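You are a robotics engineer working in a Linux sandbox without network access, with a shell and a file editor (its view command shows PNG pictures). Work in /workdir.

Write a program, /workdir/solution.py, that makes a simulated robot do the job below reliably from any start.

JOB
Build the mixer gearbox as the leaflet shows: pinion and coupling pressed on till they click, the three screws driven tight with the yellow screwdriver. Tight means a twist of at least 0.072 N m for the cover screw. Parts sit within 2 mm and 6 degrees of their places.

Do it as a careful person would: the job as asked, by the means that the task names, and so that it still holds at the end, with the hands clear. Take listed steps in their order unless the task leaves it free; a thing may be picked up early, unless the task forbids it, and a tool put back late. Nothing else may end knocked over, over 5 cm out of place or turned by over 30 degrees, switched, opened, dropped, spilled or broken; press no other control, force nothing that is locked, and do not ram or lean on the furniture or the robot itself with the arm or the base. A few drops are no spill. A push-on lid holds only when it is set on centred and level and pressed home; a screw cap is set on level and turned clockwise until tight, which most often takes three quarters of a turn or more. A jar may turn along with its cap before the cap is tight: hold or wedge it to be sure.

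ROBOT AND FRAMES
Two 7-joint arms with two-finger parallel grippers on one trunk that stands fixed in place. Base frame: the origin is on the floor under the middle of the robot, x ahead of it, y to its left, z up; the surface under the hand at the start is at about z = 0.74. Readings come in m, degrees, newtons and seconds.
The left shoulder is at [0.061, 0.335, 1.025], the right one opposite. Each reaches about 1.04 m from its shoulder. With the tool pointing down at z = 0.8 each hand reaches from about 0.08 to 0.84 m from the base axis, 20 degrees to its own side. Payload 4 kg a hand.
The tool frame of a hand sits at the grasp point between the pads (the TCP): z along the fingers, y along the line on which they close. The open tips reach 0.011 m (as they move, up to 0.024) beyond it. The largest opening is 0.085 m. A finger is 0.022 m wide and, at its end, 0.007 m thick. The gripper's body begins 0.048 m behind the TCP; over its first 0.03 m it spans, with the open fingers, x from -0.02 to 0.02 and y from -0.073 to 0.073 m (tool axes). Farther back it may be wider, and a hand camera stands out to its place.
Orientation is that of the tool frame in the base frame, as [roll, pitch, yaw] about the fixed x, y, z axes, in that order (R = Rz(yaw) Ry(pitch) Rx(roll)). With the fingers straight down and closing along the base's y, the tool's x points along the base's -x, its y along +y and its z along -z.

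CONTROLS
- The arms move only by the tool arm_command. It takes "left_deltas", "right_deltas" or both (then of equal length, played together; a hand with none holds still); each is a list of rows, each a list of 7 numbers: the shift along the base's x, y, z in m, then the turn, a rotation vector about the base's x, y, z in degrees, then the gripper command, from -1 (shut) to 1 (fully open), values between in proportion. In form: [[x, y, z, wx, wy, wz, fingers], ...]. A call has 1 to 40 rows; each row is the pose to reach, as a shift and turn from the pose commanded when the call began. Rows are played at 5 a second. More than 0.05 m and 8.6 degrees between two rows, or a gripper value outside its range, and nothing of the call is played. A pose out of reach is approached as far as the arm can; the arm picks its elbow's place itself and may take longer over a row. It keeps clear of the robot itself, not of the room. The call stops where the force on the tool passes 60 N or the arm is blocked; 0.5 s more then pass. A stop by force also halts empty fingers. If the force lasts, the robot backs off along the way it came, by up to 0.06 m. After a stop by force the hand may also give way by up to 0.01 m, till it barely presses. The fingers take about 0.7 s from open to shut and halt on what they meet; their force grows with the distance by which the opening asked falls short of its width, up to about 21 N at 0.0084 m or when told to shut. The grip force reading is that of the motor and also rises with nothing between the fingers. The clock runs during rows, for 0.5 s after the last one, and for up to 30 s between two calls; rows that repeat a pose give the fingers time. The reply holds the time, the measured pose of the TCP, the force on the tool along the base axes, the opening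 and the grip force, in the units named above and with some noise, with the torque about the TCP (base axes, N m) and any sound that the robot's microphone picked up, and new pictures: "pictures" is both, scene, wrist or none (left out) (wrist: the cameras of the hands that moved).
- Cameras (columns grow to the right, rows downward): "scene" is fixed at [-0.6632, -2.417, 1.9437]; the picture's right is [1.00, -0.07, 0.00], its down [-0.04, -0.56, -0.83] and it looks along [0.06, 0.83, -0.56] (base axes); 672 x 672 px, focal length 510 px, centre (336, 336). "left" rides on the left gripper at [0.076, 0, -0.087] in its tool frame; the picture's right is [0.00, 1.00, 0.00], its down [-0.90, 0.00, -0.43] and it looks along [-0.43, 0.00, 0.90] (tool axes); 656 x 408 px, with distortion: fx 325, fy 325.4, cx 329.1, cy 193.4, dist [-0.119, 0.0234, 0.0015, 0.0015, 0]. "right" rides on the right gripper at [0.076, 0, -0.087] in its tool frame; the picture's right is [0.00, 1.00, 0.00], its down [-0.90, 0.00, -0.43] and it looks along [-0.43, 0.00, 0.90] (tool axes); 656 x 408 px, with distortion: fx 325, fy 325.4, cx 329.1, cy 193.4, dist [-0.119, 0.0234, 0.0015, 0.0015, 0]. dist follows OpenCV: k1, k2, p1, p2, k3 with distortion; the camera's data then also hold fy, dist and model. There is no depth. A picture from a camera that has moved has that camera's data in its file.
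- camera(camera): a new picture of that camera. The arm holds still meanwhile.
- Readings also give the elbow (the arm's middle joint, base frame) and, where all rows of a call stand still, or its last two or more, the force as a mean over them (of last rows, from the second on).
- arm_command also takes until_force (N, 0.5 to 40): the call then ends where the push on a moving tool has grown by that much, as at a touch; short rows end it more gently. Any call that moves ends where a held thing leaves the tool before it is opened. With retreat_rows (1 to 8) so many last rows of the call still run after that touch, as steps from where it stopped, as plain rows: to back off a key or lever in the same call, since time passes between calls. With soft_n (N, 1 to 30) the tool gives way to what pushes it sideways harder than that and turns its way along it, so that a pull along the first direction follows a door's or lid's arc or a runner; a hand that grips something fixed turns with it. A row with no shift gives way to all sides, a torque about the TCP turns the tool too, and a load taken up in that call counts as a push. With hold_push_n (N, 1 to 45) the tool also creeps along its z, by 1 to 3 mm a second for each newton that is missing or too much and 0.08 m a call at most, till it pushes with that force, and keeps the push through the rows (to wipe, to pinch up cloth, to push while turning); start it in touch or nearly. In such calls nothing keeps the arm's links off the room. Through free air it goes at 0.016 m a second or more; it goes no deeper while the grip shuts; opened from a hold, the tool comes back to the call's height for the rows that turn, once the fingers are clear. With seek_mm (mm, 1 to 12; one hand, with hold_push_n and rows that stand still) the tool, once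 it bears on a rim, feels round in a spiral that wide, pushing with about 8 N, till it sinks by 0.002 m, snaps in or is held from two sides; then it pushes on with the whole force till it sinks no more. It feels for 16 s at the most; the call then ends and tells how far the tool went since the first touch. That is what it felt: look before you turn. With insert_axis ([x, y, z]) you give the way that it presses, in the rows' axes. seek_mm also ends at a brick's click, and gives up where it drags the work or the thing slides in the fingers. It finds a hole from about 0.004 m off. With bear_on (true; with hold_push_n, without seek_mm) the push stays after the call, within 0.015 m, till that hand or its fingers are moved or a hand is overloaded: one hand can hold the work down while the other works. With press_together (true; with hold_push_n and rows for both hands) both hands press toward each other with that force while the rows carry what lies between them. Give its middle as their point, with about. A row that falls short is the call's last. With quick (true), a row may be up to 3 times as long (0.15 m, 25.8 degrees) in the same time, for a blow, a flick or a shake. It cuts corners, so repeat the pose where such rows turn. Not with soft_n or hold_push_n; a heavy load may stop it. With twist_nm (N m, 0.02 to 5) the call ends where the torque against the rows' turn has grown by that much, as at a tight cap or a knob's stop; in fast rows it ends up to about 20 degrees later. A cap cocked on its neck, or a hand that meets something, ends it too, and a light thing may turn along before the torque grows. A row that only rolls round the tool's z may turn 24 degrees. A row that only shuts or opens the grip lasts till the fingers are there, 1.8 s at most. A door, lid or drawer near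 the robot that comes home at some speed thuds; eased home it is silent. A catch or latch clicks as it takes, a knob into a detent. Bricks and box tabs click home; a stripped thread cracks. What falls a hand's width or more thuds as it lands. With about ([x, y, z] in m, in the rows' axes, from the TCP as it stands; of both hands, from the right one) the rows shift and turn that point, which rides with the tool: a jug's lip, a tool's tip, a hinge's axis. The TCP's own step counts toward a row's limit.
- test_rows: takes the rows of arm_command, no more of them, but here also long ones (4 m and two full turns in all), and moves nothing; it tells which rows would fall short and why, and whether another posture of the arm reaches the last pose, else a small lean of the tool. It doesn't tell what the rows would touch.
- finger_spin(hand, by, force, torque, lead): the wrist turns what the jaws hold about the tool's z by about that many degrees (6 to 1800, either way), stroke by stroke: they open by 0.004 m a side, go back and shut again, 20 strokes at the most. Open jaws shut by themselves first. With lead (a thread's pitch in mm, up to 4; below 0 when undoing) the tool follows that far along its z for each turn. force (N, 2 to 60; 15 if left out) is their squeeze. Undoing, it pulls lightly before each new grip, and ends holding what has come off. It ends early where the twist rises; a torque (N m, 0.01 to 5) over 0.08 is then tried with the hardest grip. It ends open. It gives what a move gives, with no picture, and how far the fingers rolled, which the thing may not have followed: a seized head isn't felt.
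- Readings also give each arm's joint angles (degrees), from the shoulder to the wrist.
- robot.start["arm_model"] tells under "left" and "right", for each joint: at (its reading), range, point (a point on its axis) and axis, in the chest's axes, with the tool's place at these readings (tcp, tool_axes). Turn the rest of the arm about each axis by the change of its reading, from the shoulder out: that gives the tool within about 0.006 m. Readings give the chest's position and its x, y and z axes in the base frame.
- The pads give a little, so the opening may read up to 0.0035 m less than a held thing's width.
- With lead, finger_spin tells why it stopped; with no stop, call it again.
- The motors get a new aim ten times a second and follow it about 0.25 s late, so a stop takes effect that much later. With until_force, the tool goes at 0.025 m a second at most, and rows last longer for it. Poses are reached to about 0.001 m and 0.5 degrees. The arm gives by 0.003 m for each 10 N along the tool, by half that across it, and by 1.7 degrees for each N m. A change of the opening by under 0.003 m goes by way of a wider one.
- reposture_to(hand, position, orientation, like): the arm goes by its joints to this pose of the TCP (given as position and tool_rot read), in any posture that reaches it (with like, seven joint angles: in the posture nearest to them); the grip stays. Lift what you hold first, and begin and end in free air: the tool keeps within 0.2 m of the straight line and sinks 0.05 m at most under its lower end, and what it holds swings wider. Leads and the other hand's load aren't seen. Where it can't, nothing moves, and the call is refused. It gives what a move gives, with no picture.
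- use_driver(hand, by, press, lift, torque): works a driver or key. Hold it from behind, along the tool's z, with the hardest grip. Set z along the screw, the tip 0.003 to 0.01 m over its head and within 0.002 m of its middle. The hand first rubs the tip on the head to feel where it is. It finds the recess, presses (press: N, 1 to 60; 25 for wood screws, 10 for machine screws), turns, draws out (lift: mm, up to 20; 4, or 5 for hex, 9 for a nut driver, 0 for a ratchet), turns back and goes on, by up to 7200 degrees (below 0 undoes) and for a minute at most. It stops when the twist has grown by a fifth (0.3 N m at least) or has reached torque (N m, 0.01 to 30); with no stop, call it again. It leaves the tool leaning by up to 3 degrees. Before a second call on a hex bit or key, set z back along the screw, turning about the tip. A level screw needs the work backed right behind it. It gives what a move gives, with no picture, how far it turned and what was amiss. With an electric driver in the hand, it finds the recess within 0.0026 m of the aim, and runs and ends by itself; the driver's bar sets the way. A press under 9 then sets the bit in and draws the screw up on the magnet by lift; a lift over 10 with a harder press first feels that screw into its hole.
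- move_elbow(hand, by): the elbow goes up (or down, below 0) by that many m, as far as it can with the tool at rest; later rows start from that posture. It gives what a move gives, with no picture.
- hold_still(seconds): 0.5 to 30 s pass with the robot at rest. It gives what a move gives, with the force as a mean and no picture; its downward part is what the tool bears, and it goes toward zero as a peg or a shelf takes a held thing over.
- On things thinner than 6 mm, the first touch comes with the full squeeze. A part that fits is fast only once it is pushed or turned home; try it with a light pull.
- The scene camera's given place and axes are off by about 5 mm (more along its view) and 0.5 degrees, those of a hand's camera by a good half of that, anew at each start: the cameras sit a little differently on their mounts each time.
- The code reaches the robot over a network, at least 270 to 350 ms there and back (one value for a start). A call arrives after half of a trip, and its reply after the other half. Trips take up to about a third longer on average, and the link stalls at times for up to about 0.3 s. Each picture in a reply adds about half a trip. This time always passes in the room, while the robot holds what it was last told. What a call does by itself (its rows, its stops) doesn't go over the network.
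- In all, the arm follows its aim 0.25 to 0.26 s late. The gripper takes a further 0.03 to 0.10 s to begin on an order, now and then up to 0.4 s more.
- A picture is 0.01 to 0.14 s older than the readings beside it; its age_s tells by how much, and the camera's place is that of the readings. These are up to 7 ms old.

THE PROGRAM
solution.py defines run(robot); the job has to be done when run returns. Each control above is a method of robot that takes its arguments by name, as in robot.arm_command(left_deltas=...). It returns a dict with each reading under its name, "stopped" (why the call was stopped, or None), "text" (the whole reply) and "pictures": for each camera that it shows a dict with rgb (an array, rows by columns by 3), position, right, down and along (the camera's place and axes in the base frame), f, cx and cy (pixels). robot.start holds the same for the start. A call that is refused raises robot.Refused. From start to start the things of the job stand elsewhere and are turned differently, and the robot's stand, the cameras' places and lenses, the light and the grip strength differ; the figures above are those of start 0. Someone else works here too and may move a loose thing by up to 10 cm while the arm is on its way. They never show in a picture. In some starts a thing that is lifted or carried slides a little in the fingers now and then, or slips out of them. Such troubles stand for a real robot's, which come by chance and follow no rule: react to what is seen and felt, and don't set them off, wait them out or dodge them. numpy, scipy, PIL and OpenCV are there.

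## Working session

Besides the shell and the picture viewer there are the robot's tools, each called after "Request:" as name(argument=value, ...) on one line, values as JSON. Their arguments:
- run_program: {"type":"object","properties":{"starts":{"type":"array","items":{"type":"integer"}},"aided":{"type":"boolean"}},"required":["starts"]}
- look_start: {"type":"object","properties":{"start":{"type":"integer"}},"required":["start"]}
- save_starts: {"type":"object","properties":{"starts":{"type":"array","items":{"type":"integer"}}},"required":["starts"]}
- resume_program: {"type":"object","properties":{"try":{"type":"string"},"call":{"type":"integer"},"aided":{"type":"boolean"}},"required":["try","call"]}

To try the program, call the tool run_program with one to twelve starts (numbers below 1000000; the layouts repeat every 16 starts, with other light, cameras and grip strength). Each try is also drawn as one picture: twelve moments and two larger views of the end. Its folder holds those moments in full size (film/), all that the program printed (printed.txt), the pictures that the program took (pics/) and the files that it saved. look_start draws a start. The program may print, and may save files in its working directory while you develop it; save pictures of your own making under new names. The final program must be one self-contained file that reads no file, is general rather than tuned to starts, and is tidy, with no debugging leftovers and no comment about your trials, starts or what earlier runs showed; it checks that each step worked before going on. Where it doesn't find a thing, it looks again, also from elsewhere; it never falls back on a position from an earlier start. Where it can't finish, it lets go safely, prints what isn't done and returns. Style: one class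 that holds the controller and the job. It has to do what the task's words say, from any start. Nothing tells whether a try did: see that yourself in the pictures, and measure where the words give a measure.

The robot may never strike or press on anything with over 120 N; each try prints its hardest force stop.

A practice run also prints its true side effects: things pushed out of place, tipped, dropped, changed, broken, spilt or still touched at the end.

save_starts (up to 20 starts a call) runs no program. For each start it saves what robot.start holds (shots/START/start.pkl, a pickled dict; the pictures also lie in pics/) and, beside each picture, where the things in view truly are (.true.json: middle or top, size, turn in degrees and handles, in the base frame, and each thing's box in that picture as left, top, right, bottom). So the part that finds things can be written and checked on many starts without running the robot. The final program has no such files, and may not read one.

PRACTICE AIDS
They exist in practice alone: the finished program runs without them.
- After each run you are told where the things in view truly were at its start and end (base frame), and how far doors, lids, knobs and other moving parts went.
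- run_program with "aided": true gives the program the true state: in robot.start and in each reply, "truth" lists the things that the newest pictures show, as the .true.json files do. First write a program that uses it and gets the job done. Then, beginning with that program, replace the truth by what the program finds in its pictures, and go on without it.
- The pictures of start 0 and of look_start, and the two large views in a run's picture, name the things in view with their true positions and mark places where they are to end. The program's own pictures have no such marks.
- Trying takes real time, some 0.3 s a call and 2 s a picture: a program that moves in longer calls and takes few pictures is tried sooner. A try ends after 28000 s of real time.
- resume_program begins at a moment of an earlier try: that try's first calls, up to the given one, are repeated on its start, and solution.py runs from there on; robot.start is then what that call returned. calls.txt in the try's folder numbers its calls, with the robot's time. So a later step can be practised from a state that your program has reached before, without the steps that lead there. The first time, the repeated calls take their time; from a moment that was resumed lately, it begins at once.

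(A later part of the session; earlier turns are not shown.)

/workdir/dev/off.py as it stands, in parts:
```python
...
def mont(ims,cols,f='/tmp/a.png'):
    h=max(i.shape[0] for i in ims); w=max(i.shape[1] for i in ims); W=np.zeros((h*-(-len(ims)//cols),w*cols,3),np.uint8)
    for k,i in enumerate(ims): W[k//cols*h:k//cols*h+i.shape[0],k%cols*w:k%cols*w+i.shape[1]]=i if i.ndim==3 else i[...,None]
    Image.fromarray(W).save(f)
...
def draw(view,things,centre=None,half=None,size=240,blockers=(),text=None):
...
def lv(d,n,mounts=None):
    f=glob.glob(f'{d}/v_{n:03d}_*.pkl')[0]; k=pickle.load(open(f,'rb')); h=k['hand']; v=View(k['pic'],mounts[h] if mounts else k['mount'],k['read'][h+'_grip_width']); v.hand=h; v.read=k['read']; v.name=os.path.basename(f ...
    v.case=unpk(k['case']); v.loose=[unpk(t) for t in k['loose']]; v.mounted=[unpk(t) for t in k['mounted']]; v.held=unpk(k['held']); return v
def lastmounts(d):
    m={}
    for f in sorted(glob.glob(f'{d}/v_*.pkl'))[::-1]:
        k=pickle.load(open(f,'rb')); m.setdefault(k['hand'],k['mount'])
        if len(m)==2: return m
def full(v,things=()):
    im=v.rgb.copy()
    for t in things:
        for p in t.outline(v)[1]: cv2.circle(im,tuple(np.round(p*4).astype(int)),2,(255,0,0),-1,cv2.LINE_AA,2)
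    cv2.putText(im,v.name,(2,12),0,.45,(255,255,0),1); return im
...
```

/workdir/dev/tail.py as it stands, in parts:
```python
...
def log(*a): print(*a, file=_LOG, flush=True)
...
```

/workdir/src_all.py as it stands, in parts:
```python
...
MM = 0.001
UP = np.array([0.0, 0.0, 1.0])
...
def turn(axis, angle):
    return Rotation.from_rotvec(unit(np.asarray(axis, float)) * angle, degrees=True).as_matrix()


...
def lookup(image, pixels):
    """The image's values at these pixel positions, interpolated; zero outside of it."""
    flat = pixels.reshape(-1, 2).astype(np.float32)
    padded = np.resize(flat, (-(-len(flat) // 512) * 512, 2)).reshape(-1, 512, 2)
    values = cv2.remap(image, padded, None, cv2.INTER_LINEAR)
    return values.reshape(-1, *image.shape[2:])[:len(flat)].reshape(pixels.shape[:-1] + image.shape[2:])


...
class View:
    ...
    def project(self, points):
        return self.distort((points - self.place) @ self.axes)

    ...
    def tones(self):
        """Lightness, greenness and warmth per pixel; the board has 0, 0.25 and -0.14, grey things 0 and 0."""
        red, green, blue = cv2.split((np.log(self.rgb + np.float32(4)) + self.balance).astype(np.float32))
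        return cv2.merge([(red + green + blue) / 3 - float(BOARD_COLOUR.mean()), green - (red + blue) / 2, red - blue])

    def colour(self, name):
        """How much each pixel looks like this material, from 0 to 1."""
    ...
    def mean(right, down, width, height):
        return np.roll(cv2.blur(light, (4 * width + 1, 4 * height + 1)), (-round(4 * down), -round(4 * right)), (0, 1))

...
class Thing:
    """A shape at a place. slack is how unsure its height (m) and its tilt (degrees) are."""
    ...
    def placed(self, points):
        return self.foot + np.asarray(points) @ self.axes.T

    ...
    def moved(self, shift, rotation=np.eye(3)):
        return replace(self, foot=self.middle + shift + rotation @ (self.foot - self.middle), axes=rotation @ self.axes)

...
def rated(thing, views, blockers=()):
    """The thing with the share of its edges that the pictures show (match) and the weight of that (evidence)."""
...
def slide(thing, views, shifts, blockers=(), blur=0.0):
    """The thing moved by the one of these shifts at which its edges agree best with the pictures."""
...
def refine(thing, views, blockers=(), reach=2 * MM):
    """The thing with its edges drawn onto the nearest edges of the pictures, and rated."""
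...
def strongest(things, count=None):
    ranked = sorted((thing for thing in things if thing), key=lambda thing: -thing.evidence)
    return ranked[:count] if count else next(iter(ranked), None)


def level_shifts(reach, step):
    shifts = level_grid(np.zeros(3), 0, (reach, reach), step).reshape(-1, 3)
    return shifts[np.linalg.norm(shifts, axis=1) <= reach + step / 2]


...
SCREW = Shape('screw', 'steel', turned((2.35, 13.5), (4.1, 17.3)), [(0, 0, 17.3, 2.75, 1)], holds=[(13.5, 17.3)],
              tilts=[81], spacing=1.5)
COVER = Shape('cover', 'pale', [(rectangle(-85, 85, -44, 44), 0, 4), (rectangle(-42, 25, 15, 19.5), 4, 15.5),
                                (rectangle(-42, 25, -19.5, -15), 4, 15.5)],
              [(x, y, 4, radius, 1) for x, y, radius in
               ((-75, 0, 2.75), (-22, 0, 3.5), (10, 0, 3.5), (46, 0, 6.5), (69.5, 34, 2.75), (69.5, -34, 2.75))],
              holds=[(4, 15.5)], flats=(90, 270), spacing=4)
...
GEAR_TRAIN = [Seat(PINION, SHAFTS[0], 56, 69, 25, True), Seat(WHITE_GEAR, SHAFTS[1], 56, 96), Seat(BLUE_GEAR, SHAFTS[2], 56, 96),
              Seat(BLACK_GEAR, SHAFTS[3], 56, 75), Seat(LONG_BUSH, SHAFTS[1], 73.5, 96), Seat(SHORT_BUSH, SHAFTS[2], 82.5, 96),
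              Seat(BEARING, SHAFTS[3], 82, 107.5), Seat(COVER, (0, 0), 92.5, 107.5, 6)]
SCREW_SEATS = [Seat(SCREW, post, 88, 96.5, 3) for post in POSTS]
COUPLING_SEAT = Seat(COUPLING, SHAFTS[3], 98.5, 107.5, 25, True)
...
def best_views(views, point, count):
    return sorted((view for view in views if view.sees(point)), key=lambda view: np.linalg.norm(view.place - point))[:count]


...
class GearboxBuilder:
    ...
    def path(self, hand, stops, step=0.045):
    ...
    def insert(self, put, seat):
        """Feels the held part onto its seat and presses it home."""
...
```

```bash
cd /workdir && cat > /tmp/c3.py <<'E'
import sys; sys.path.insert(0,'/workdir/dev')
from off import *
from collections import defaultdict
seats=GEAR_TRAIN+SCREW_SEATS+[COUPLING_SEAT]; R=defaultdict(lambda:([],[]))
for s in (0,1,2,3,5,7):
    d=f'runs/022_start{s}'
    for f in sorted(glob.glob(d+'/v_*inspect*.pkl')):
        n=int(os.path.basename(f)[2:5]); v=lv(d,n); k=len(v.mounted)
        G=lambda k:Thing(seats[k].shape,v.case.placed(np.array([*seats[k].xy,seats[k].height])*MM),v.case.axes)
        bl=[v.case]+v.mounted
        for j in (0,1):
            if k+j>11: continue
            gs=[G(k+j)] if k+j<11 else [G(11).moved(0,turn(UP,a)) for a in range(0,120,20)]
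            fit=strongest(refine(slide(g,[v],level_shifts(2*MM,MM),bl),[v],bl) for g in gs); R[k+j][j].append('%.2f/%.0f'%(fit.match,fit.evidence)); bl=bl+[G(k)]
for k in sorted(R): print(seats[k].shape.name,'| ',*R[k][0],'| absent',*R[k][1])
v=lv('runs/022_start2',41); c=Thing(COVER,v.case.placed([0,0,.0925]),v.case.axes); print([q for q in v.read['truth'] if 'cover' in q['name'] and 'screw' not in q['name']])
ims=[full(v,[c])]
# false screw candidates
for s in (0,1,2,3,5,7,13,14):
    for l in open(f'runs/022_start{s}/log.txt'):
        if l.startswith('stock'): print(s,' '.join(w for w in l.replace(' t','_t').split(') ') if 0) or ' '.join(__import__('re').findall(r'scr\([^)]*\)(?:t\d+ )?\d+',l)))
mont(ims,1)
E
python /tmp/c3.py
```

```text
pinion |  0.43/5 0.43/5 0.42/5 0.48/6 0.44/5 0.45/5 | absent
white gear |  0.43/7 0.39/6 0.39/6 0.41/6 0.43/7 0.41/6 | absent 0.10/-0 0.08/-0 0.10/0 0.11/0 0.10/0 0.09/-0
blue gear |  0.52/9 0.50/8 0.46/8 0.51/9 0.53/9 0.48/8 | absent 0.06/-1 0.06/-1 0.08/-0 0.08/-0 0.06/-1 0.09/-0
black gear |  0.54/10 0.50/9 0.53/10 0.40/7 0.50/9 0.46/8 | absent 0.06/-1 0.08/-1 0.07/-1 0.08/-0 0.08/-1 0.07/-1
long bush |  0.62/6 0.69/7 0.69/7 0.57/5 0.70/7 0.59/6 | absent 0.25/2 0.26/2 0.23/2 0.13/0 0.25/2 0.28/2
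short bush |  0.54/5 0.58/5 0.56/5 0.58/6 0.58/6 0.58/5 | absent 0.25/2 0.15/1 0.17/1 0.18/1 0.18/1 0.32/3
bearing |  0.84/16 0.85/16 0.81/15 0.84/15 0.70/13 0.86/16 | absent 0.08/-0 0.12/0 0.12/0 0.11/0 0.10/0 0.10/-0
cover |  0.76/29 0.75/28 0.30/8 0.76/28 0.69/25 0.76/28 | absent 0.18/4 0.18/3 0.19/4 0.18/3 0.17/3 0.19/4
screw |  0.45/2 0.45/2 0.44/2 0.50/4 0.57/5 0.00/0 | absent 0.19/1 0.16/1 0.21/1 0.08/-0 0.18/1 0.20/1
screw |  0.50/4 0.57/5 0.48/4 0.45/4 0.47/4 0.62/6 | absent 0.23/2 0.23/1 0.19/1 0.24/2 0.10/0 0.24/2
screw |  0.39/3 0.39/3 0.42/4 0.37/3 0.34/3 | absent 0.15/1 0.25/2 0.13/0 0.11/0 0.08/-0 0.17/1
coupling |  0.66/11 0.66/11 0.65/10 0.65/11 0.63/10 | absent 0.14/1 0.15/1 0.10/0 0.13/1 0.15/1
[{'name': 'gearbox cover', 'centre': [0.685, -0.049, 0.858], 'size': [0.17, 0.088, 0.016], 'yaw': -90.0, 'tilt': 9, 'foot_top_z': [0.841, 0.875]}]
0 scr(-130,-266)t86 15 scr(-125,65)6 scr(119,-204)6 scr(125,-139)5
1 scr(-130,-266)t86 14 scr(-49,120)7 scr(-121,-141)6 scr(106,-82)6
1 scr(-130,-266)t86 14 scr(-49,120)7 scr(-121,-141)6 scr(106,-82)6
2 scr(-130,-266)t86 14 scr(-153,-116)6 scr(-159,-8)6 scr(121,-13)5
2 scr(-130,-266)t86 14 scr(-161,-108)t79 5 scr(7,-267)t86 3
2 scr(-130,-266)t86 14 scr(4,-194)t87 4 scr(-108,-63)t79 4 scr(7,-267)t86 4
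3 scr(-129,-266)t86 14 scr(-179,35)6 scr(107,18)6 scr(-180,7)5
3 scr(-129,-266)t86 14 scr(-179,35)6 scr(107,18)6 scr(-180,7)5
3 scr(-129,-266)t86 14 scr(-179,35)6 scr(107,18)6 scr(-180,7)5
5 scr(-130,-265)t86 13 scr(-118,-75)7 scr(-8,-113)5 scr(-164,-178)5
7 scr(-130,-266)t86 15 scr(-92,-259)8 scr(-50,-112)6 scr(-214,-65)6
7 scr(-130,-266)t86 15 scr(-92,-259)8 scr(-50,-112)6 scr(-214,-65)6
7 scr(-130,-266)t86 15 scr(-202,-123)t78 7 scr(4,-193)t88 4
7 scr(-130,-266)t86 15 scr(-202,-123)t78 6 scr(4,-193)t87 4
7 scr(-130,-266)t86 15 scr(-202,-123)t76 7 scr(7,-194)t87 4
13 scr(-130,-266)t86 15 scr(-87,-293)7 scr(96,64)6 scr(106,-78)6 scr(1,-337)t82 3
14 scr(-130,-266)t86 15 scr(-72,35)7 scr(-170,-25)6 scr(-185,-127)6
14 scr(-130,-266)t86 15 scr(-72,35)6
14 scr(-130,-266)t86 15 scr(-72,34)6
14 scr(-130,-266)t86 15 scr(-72,35)6
14 scr(-130,-266)t86 15 scr(-72,35)6
14 scr(-130,-266)t86 15 scr(-72,34)6 scr(4,-186)t87 4 scr(7,-268)t87 3
```

View /tmp/a.png

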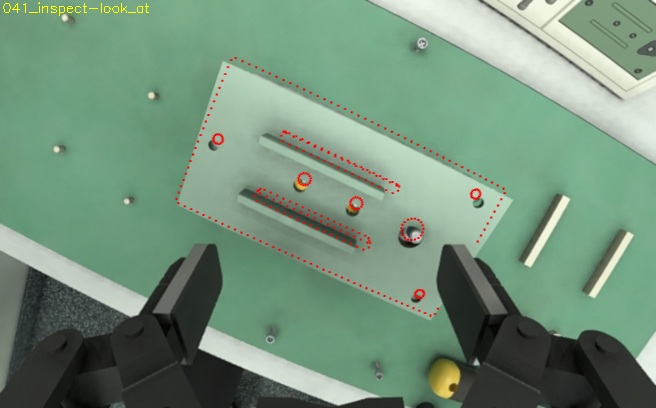

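```bash
cd /workdir && awk '/MOUNTED bearing/{p=1} p{print} /MOUNTED screw/{if(p&&++k==1)exit}' runs/022_start2/log.txt | cut -c1-420; for s in 0 1 3 5 7 13 14; do awk '/seen.*cover/{p=1} p&&/seek_mm|insert/{print} /MOUNTED cover/{exit}' runs/022_start$s/log.txt | cut -c1-400; done
```

```text
MOUNTED bearing t524 rt627 #195
   seen v39 cover m0.73 e27.2 err [ 0.   0.9 -0.1] tilt 0/0
   grasp r291/0 w 38.7/39.0 open 53 held [ 0.3  0.  28.7] plan [-0.   0.  28.4] q [  1  65 -21  24  19  93 108]
     #210 t571 arm_command r {'hold_push_n': 6, 'seek_mm': 3} [687.  -49.5 876.1] F [5.6, -3.5, 4.4] T [0.02, -0.11, 0.14] w38.7 q [ 20  62 -16  36  15  82  60]  ['the right tool went since the first touch: [-0.0029, 0.0007, 0.0002]']
   insert r245/0 foot-goal [-2.5  0.3  0.9]
   inspect v41 err [ 5.1 -0.3 -3.7] tilt 0/9 | case err [1.1 0.7 0. ] tilt 0/0
MOUNTED cover t582 rt700 #216
   seen v42 screw m0.60 e5.7 err [-0.2  0.2 -0.3] tilt 0/0
  !! grasp #225 v42: the screw is not in the fingers as it should be
   seen v43 screw m0.59 e5.7 err [-0.2  0.2 -0.3] tilt 0/0
   grasp l220/5 w 9.1/8.2 open 22 held [-1.8 -0.  36.4] plan [-1.3 -0.  36.6] q [ 31  45 -21  65  20  69 -53]
     #243 t653 arm_command l {'hold_push_n': 3, 'seek_mm': 3} [687.7  25.4 877.6] F [1.0, 0.4, 0.7] T [0.0, 0.0, -0.01] w9.0 q [ 19  61 -23  40  22  76 -15] stopped in row 5 (left hand): it sank and bears again, or is held from two sides; the commanded pose ['the left tool went since the first touch: [-0.0013, -0.0012, -0.01]']
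   insert l186/4 foot-goal [-1.1 -0.8 -0.8]
   inspect v45 err [ 1.1  0.7 -0.3] tilt 0/0 | case err [1.1 0.7 0. ] tilt 0/0
MOUNTED screw t662 rt781 #249
     #199 t514 arm_command r {'hold_push_n': 6, 'seek_mm': 3} [641.4  -1.3 879.5] F [-5.8, -0.4, 4.3] T [0.13, 0.28, 0.28] w39.3 q [  32   56   12   47  -13   76 -114]  ['the right tool went since the first touch: [0.0016, 0.0, -0.0014]']
     #207 t542 arm_command r {'hold_push_n': 6, 'seek_mm': 4} [639.1  -2.6 877.1] F [3.7, 1.5, 2.5] T [0.08, 0.03, -0.01] w39.1 q [  33   56   12   48  -13   74 -112]  ['the right tool went since the first touch: [-0.0002, -0.0013, -0.0021]']
   insert r59/-2 foot-goal [ 0.2 -1.2  0.1]
     #213 t576 arm_command r {'hold_push_n': 6, 'seek_mm': 3} [590.   50.5 875.3] F [-0.4, -0.8, 1.7] T [0.16, -0.02, 0.02] w38.8 q [  35   56   -4   47    4   77 -128] stopped in row 5 (right hand): it sank and bears again, or is held from two sides; the commanded pos ['the right tool went since the first touch: [0.0003, -0.0027, -0.0051]']
   insert r53/0 foot-goal [ 0.5 -2.4  0.2]
     #211 t547 arm_command r {'hold_push_n': 6, 'seek_mm': 3} [ 640.  -101.4  874.8] F [-3.0, 1.1, 5.1] T [-0.02, -0.05, -0.08] w39.0 q [22 50  2 60 -2 70 69]  ['the right tool went since the first touch: [0.0, -0.0013, -0.0006]']
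   insert r248/0 foot-goal [-0.4 -0.9 -0.3]
     #218 t567 arm_command r {'hold_push_n': 6, 'seek_mm': 3} [589.5  -0.6 875.5] F [2.5, 2.5, 4.1] T [0.27, -0.02, -0.19] w38.7 q [ 21  53 -25  59  21  71  47]  ['the right tool went since the first touch: [-0.0004, -0.0014, -0.0006]']
   insert r237/0 foot-goal [ 0.  -1.2  0.2]
     #236 t602 arm_command r {'hold_push_n': 6, 'seek_mm': 3} [590.9  99.  875.5] F [-3.4, -1.9, 6.5] T [-0.02, -0.06, -0.02] w38.9 q [41 62  8 34 -8 84 54]  ['the right tool went since the first touch: [0.0016, -0.0013, -0.0001]']
   insert r230/0 foot-goal [ 1.3 -1.5  0.2]
     #43 t135 arm_command r {'hold_push_n': 6, 'seek_mm': 3} [ 589.6 -102.4  874. ] F [-0.6, 0.3, 1.4] T [-0.11, 0.02, 0.04] w38.6 q [23 44  0 73 -1 62 68] stopped in row 5 (right hand): it sank and bears again, or is held from two sides; the commanded pos ['the right tool went since the first touch: [-0.0007, -0.0021, -0.0005]']
   insert r246/0 foot-goal [-0.3 -1.3 -0.3]
     #42 t144 arm_command r {'hold_push_n': 6, 'seek_mm': 3} [690.8   0.1 877.8] F [-4.8, -0.2, 7.0] T [0.0, 0.13, -0.22] w38.8 q [ 20  60   2  43 -23  72  78]  ['the right tool went since the first touch: [0.0004, -0.0013, -0.0009]']
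   insert r241/20 foot-goal [ 1.5 -0.8  0.2]
```

```bash
cd /workdir && cat > /tmp/c4.py <<'E'
import sys; sys.path.insert(0,'/workdir/dev')
from off import *
ims=[]; seen=[]
for s in (2,7,13,14):
    d=f'runs/022_start{s}'; fs=sorted(glob.glob(d+'/v_*.pkl')); prev=[]
    for f in fs:
        n=int(os.path.basename(f)[2:5])
        if 'survey' in f: prev.append(n); continue
        if not prev: continue
        v=lv(d,n)
        if not v.loose: continue
        m=lastmounts(d); sv=[lv(d,i,m) for i in prev[-8:]]; prev=[]
        for t in v.loose:
            if t.shape is SCREW and (t.tilt>1 or len(ims)<3) and not any(k==s and np.linalg.norm(t.middle-p)<.006 for k,p in seen):
                seen.append((s,t.middle)); bv=best_views(sv,t.middle,3); r=rated(t,bv)
                pts=t.placed(np.outer(np.linspace(1,16,6)*MM,UP))
                w=np.mean([lookup(b.colour('white'),b.project(pts)).mean() for b in bv]); L=np.mean([lookup(b.tones[...,0],b.project(pts)).mean() for b in bv])
                ims.append(draw(bv[0],[t],size=200,half=.02,text='%d m%.2f e%.1f w%.2f L%.2f'%(s,r.match,r.evidence,w,L)))
mont(ims,6)
E
python /tmp/c4.py
```

```text
(no output)
```

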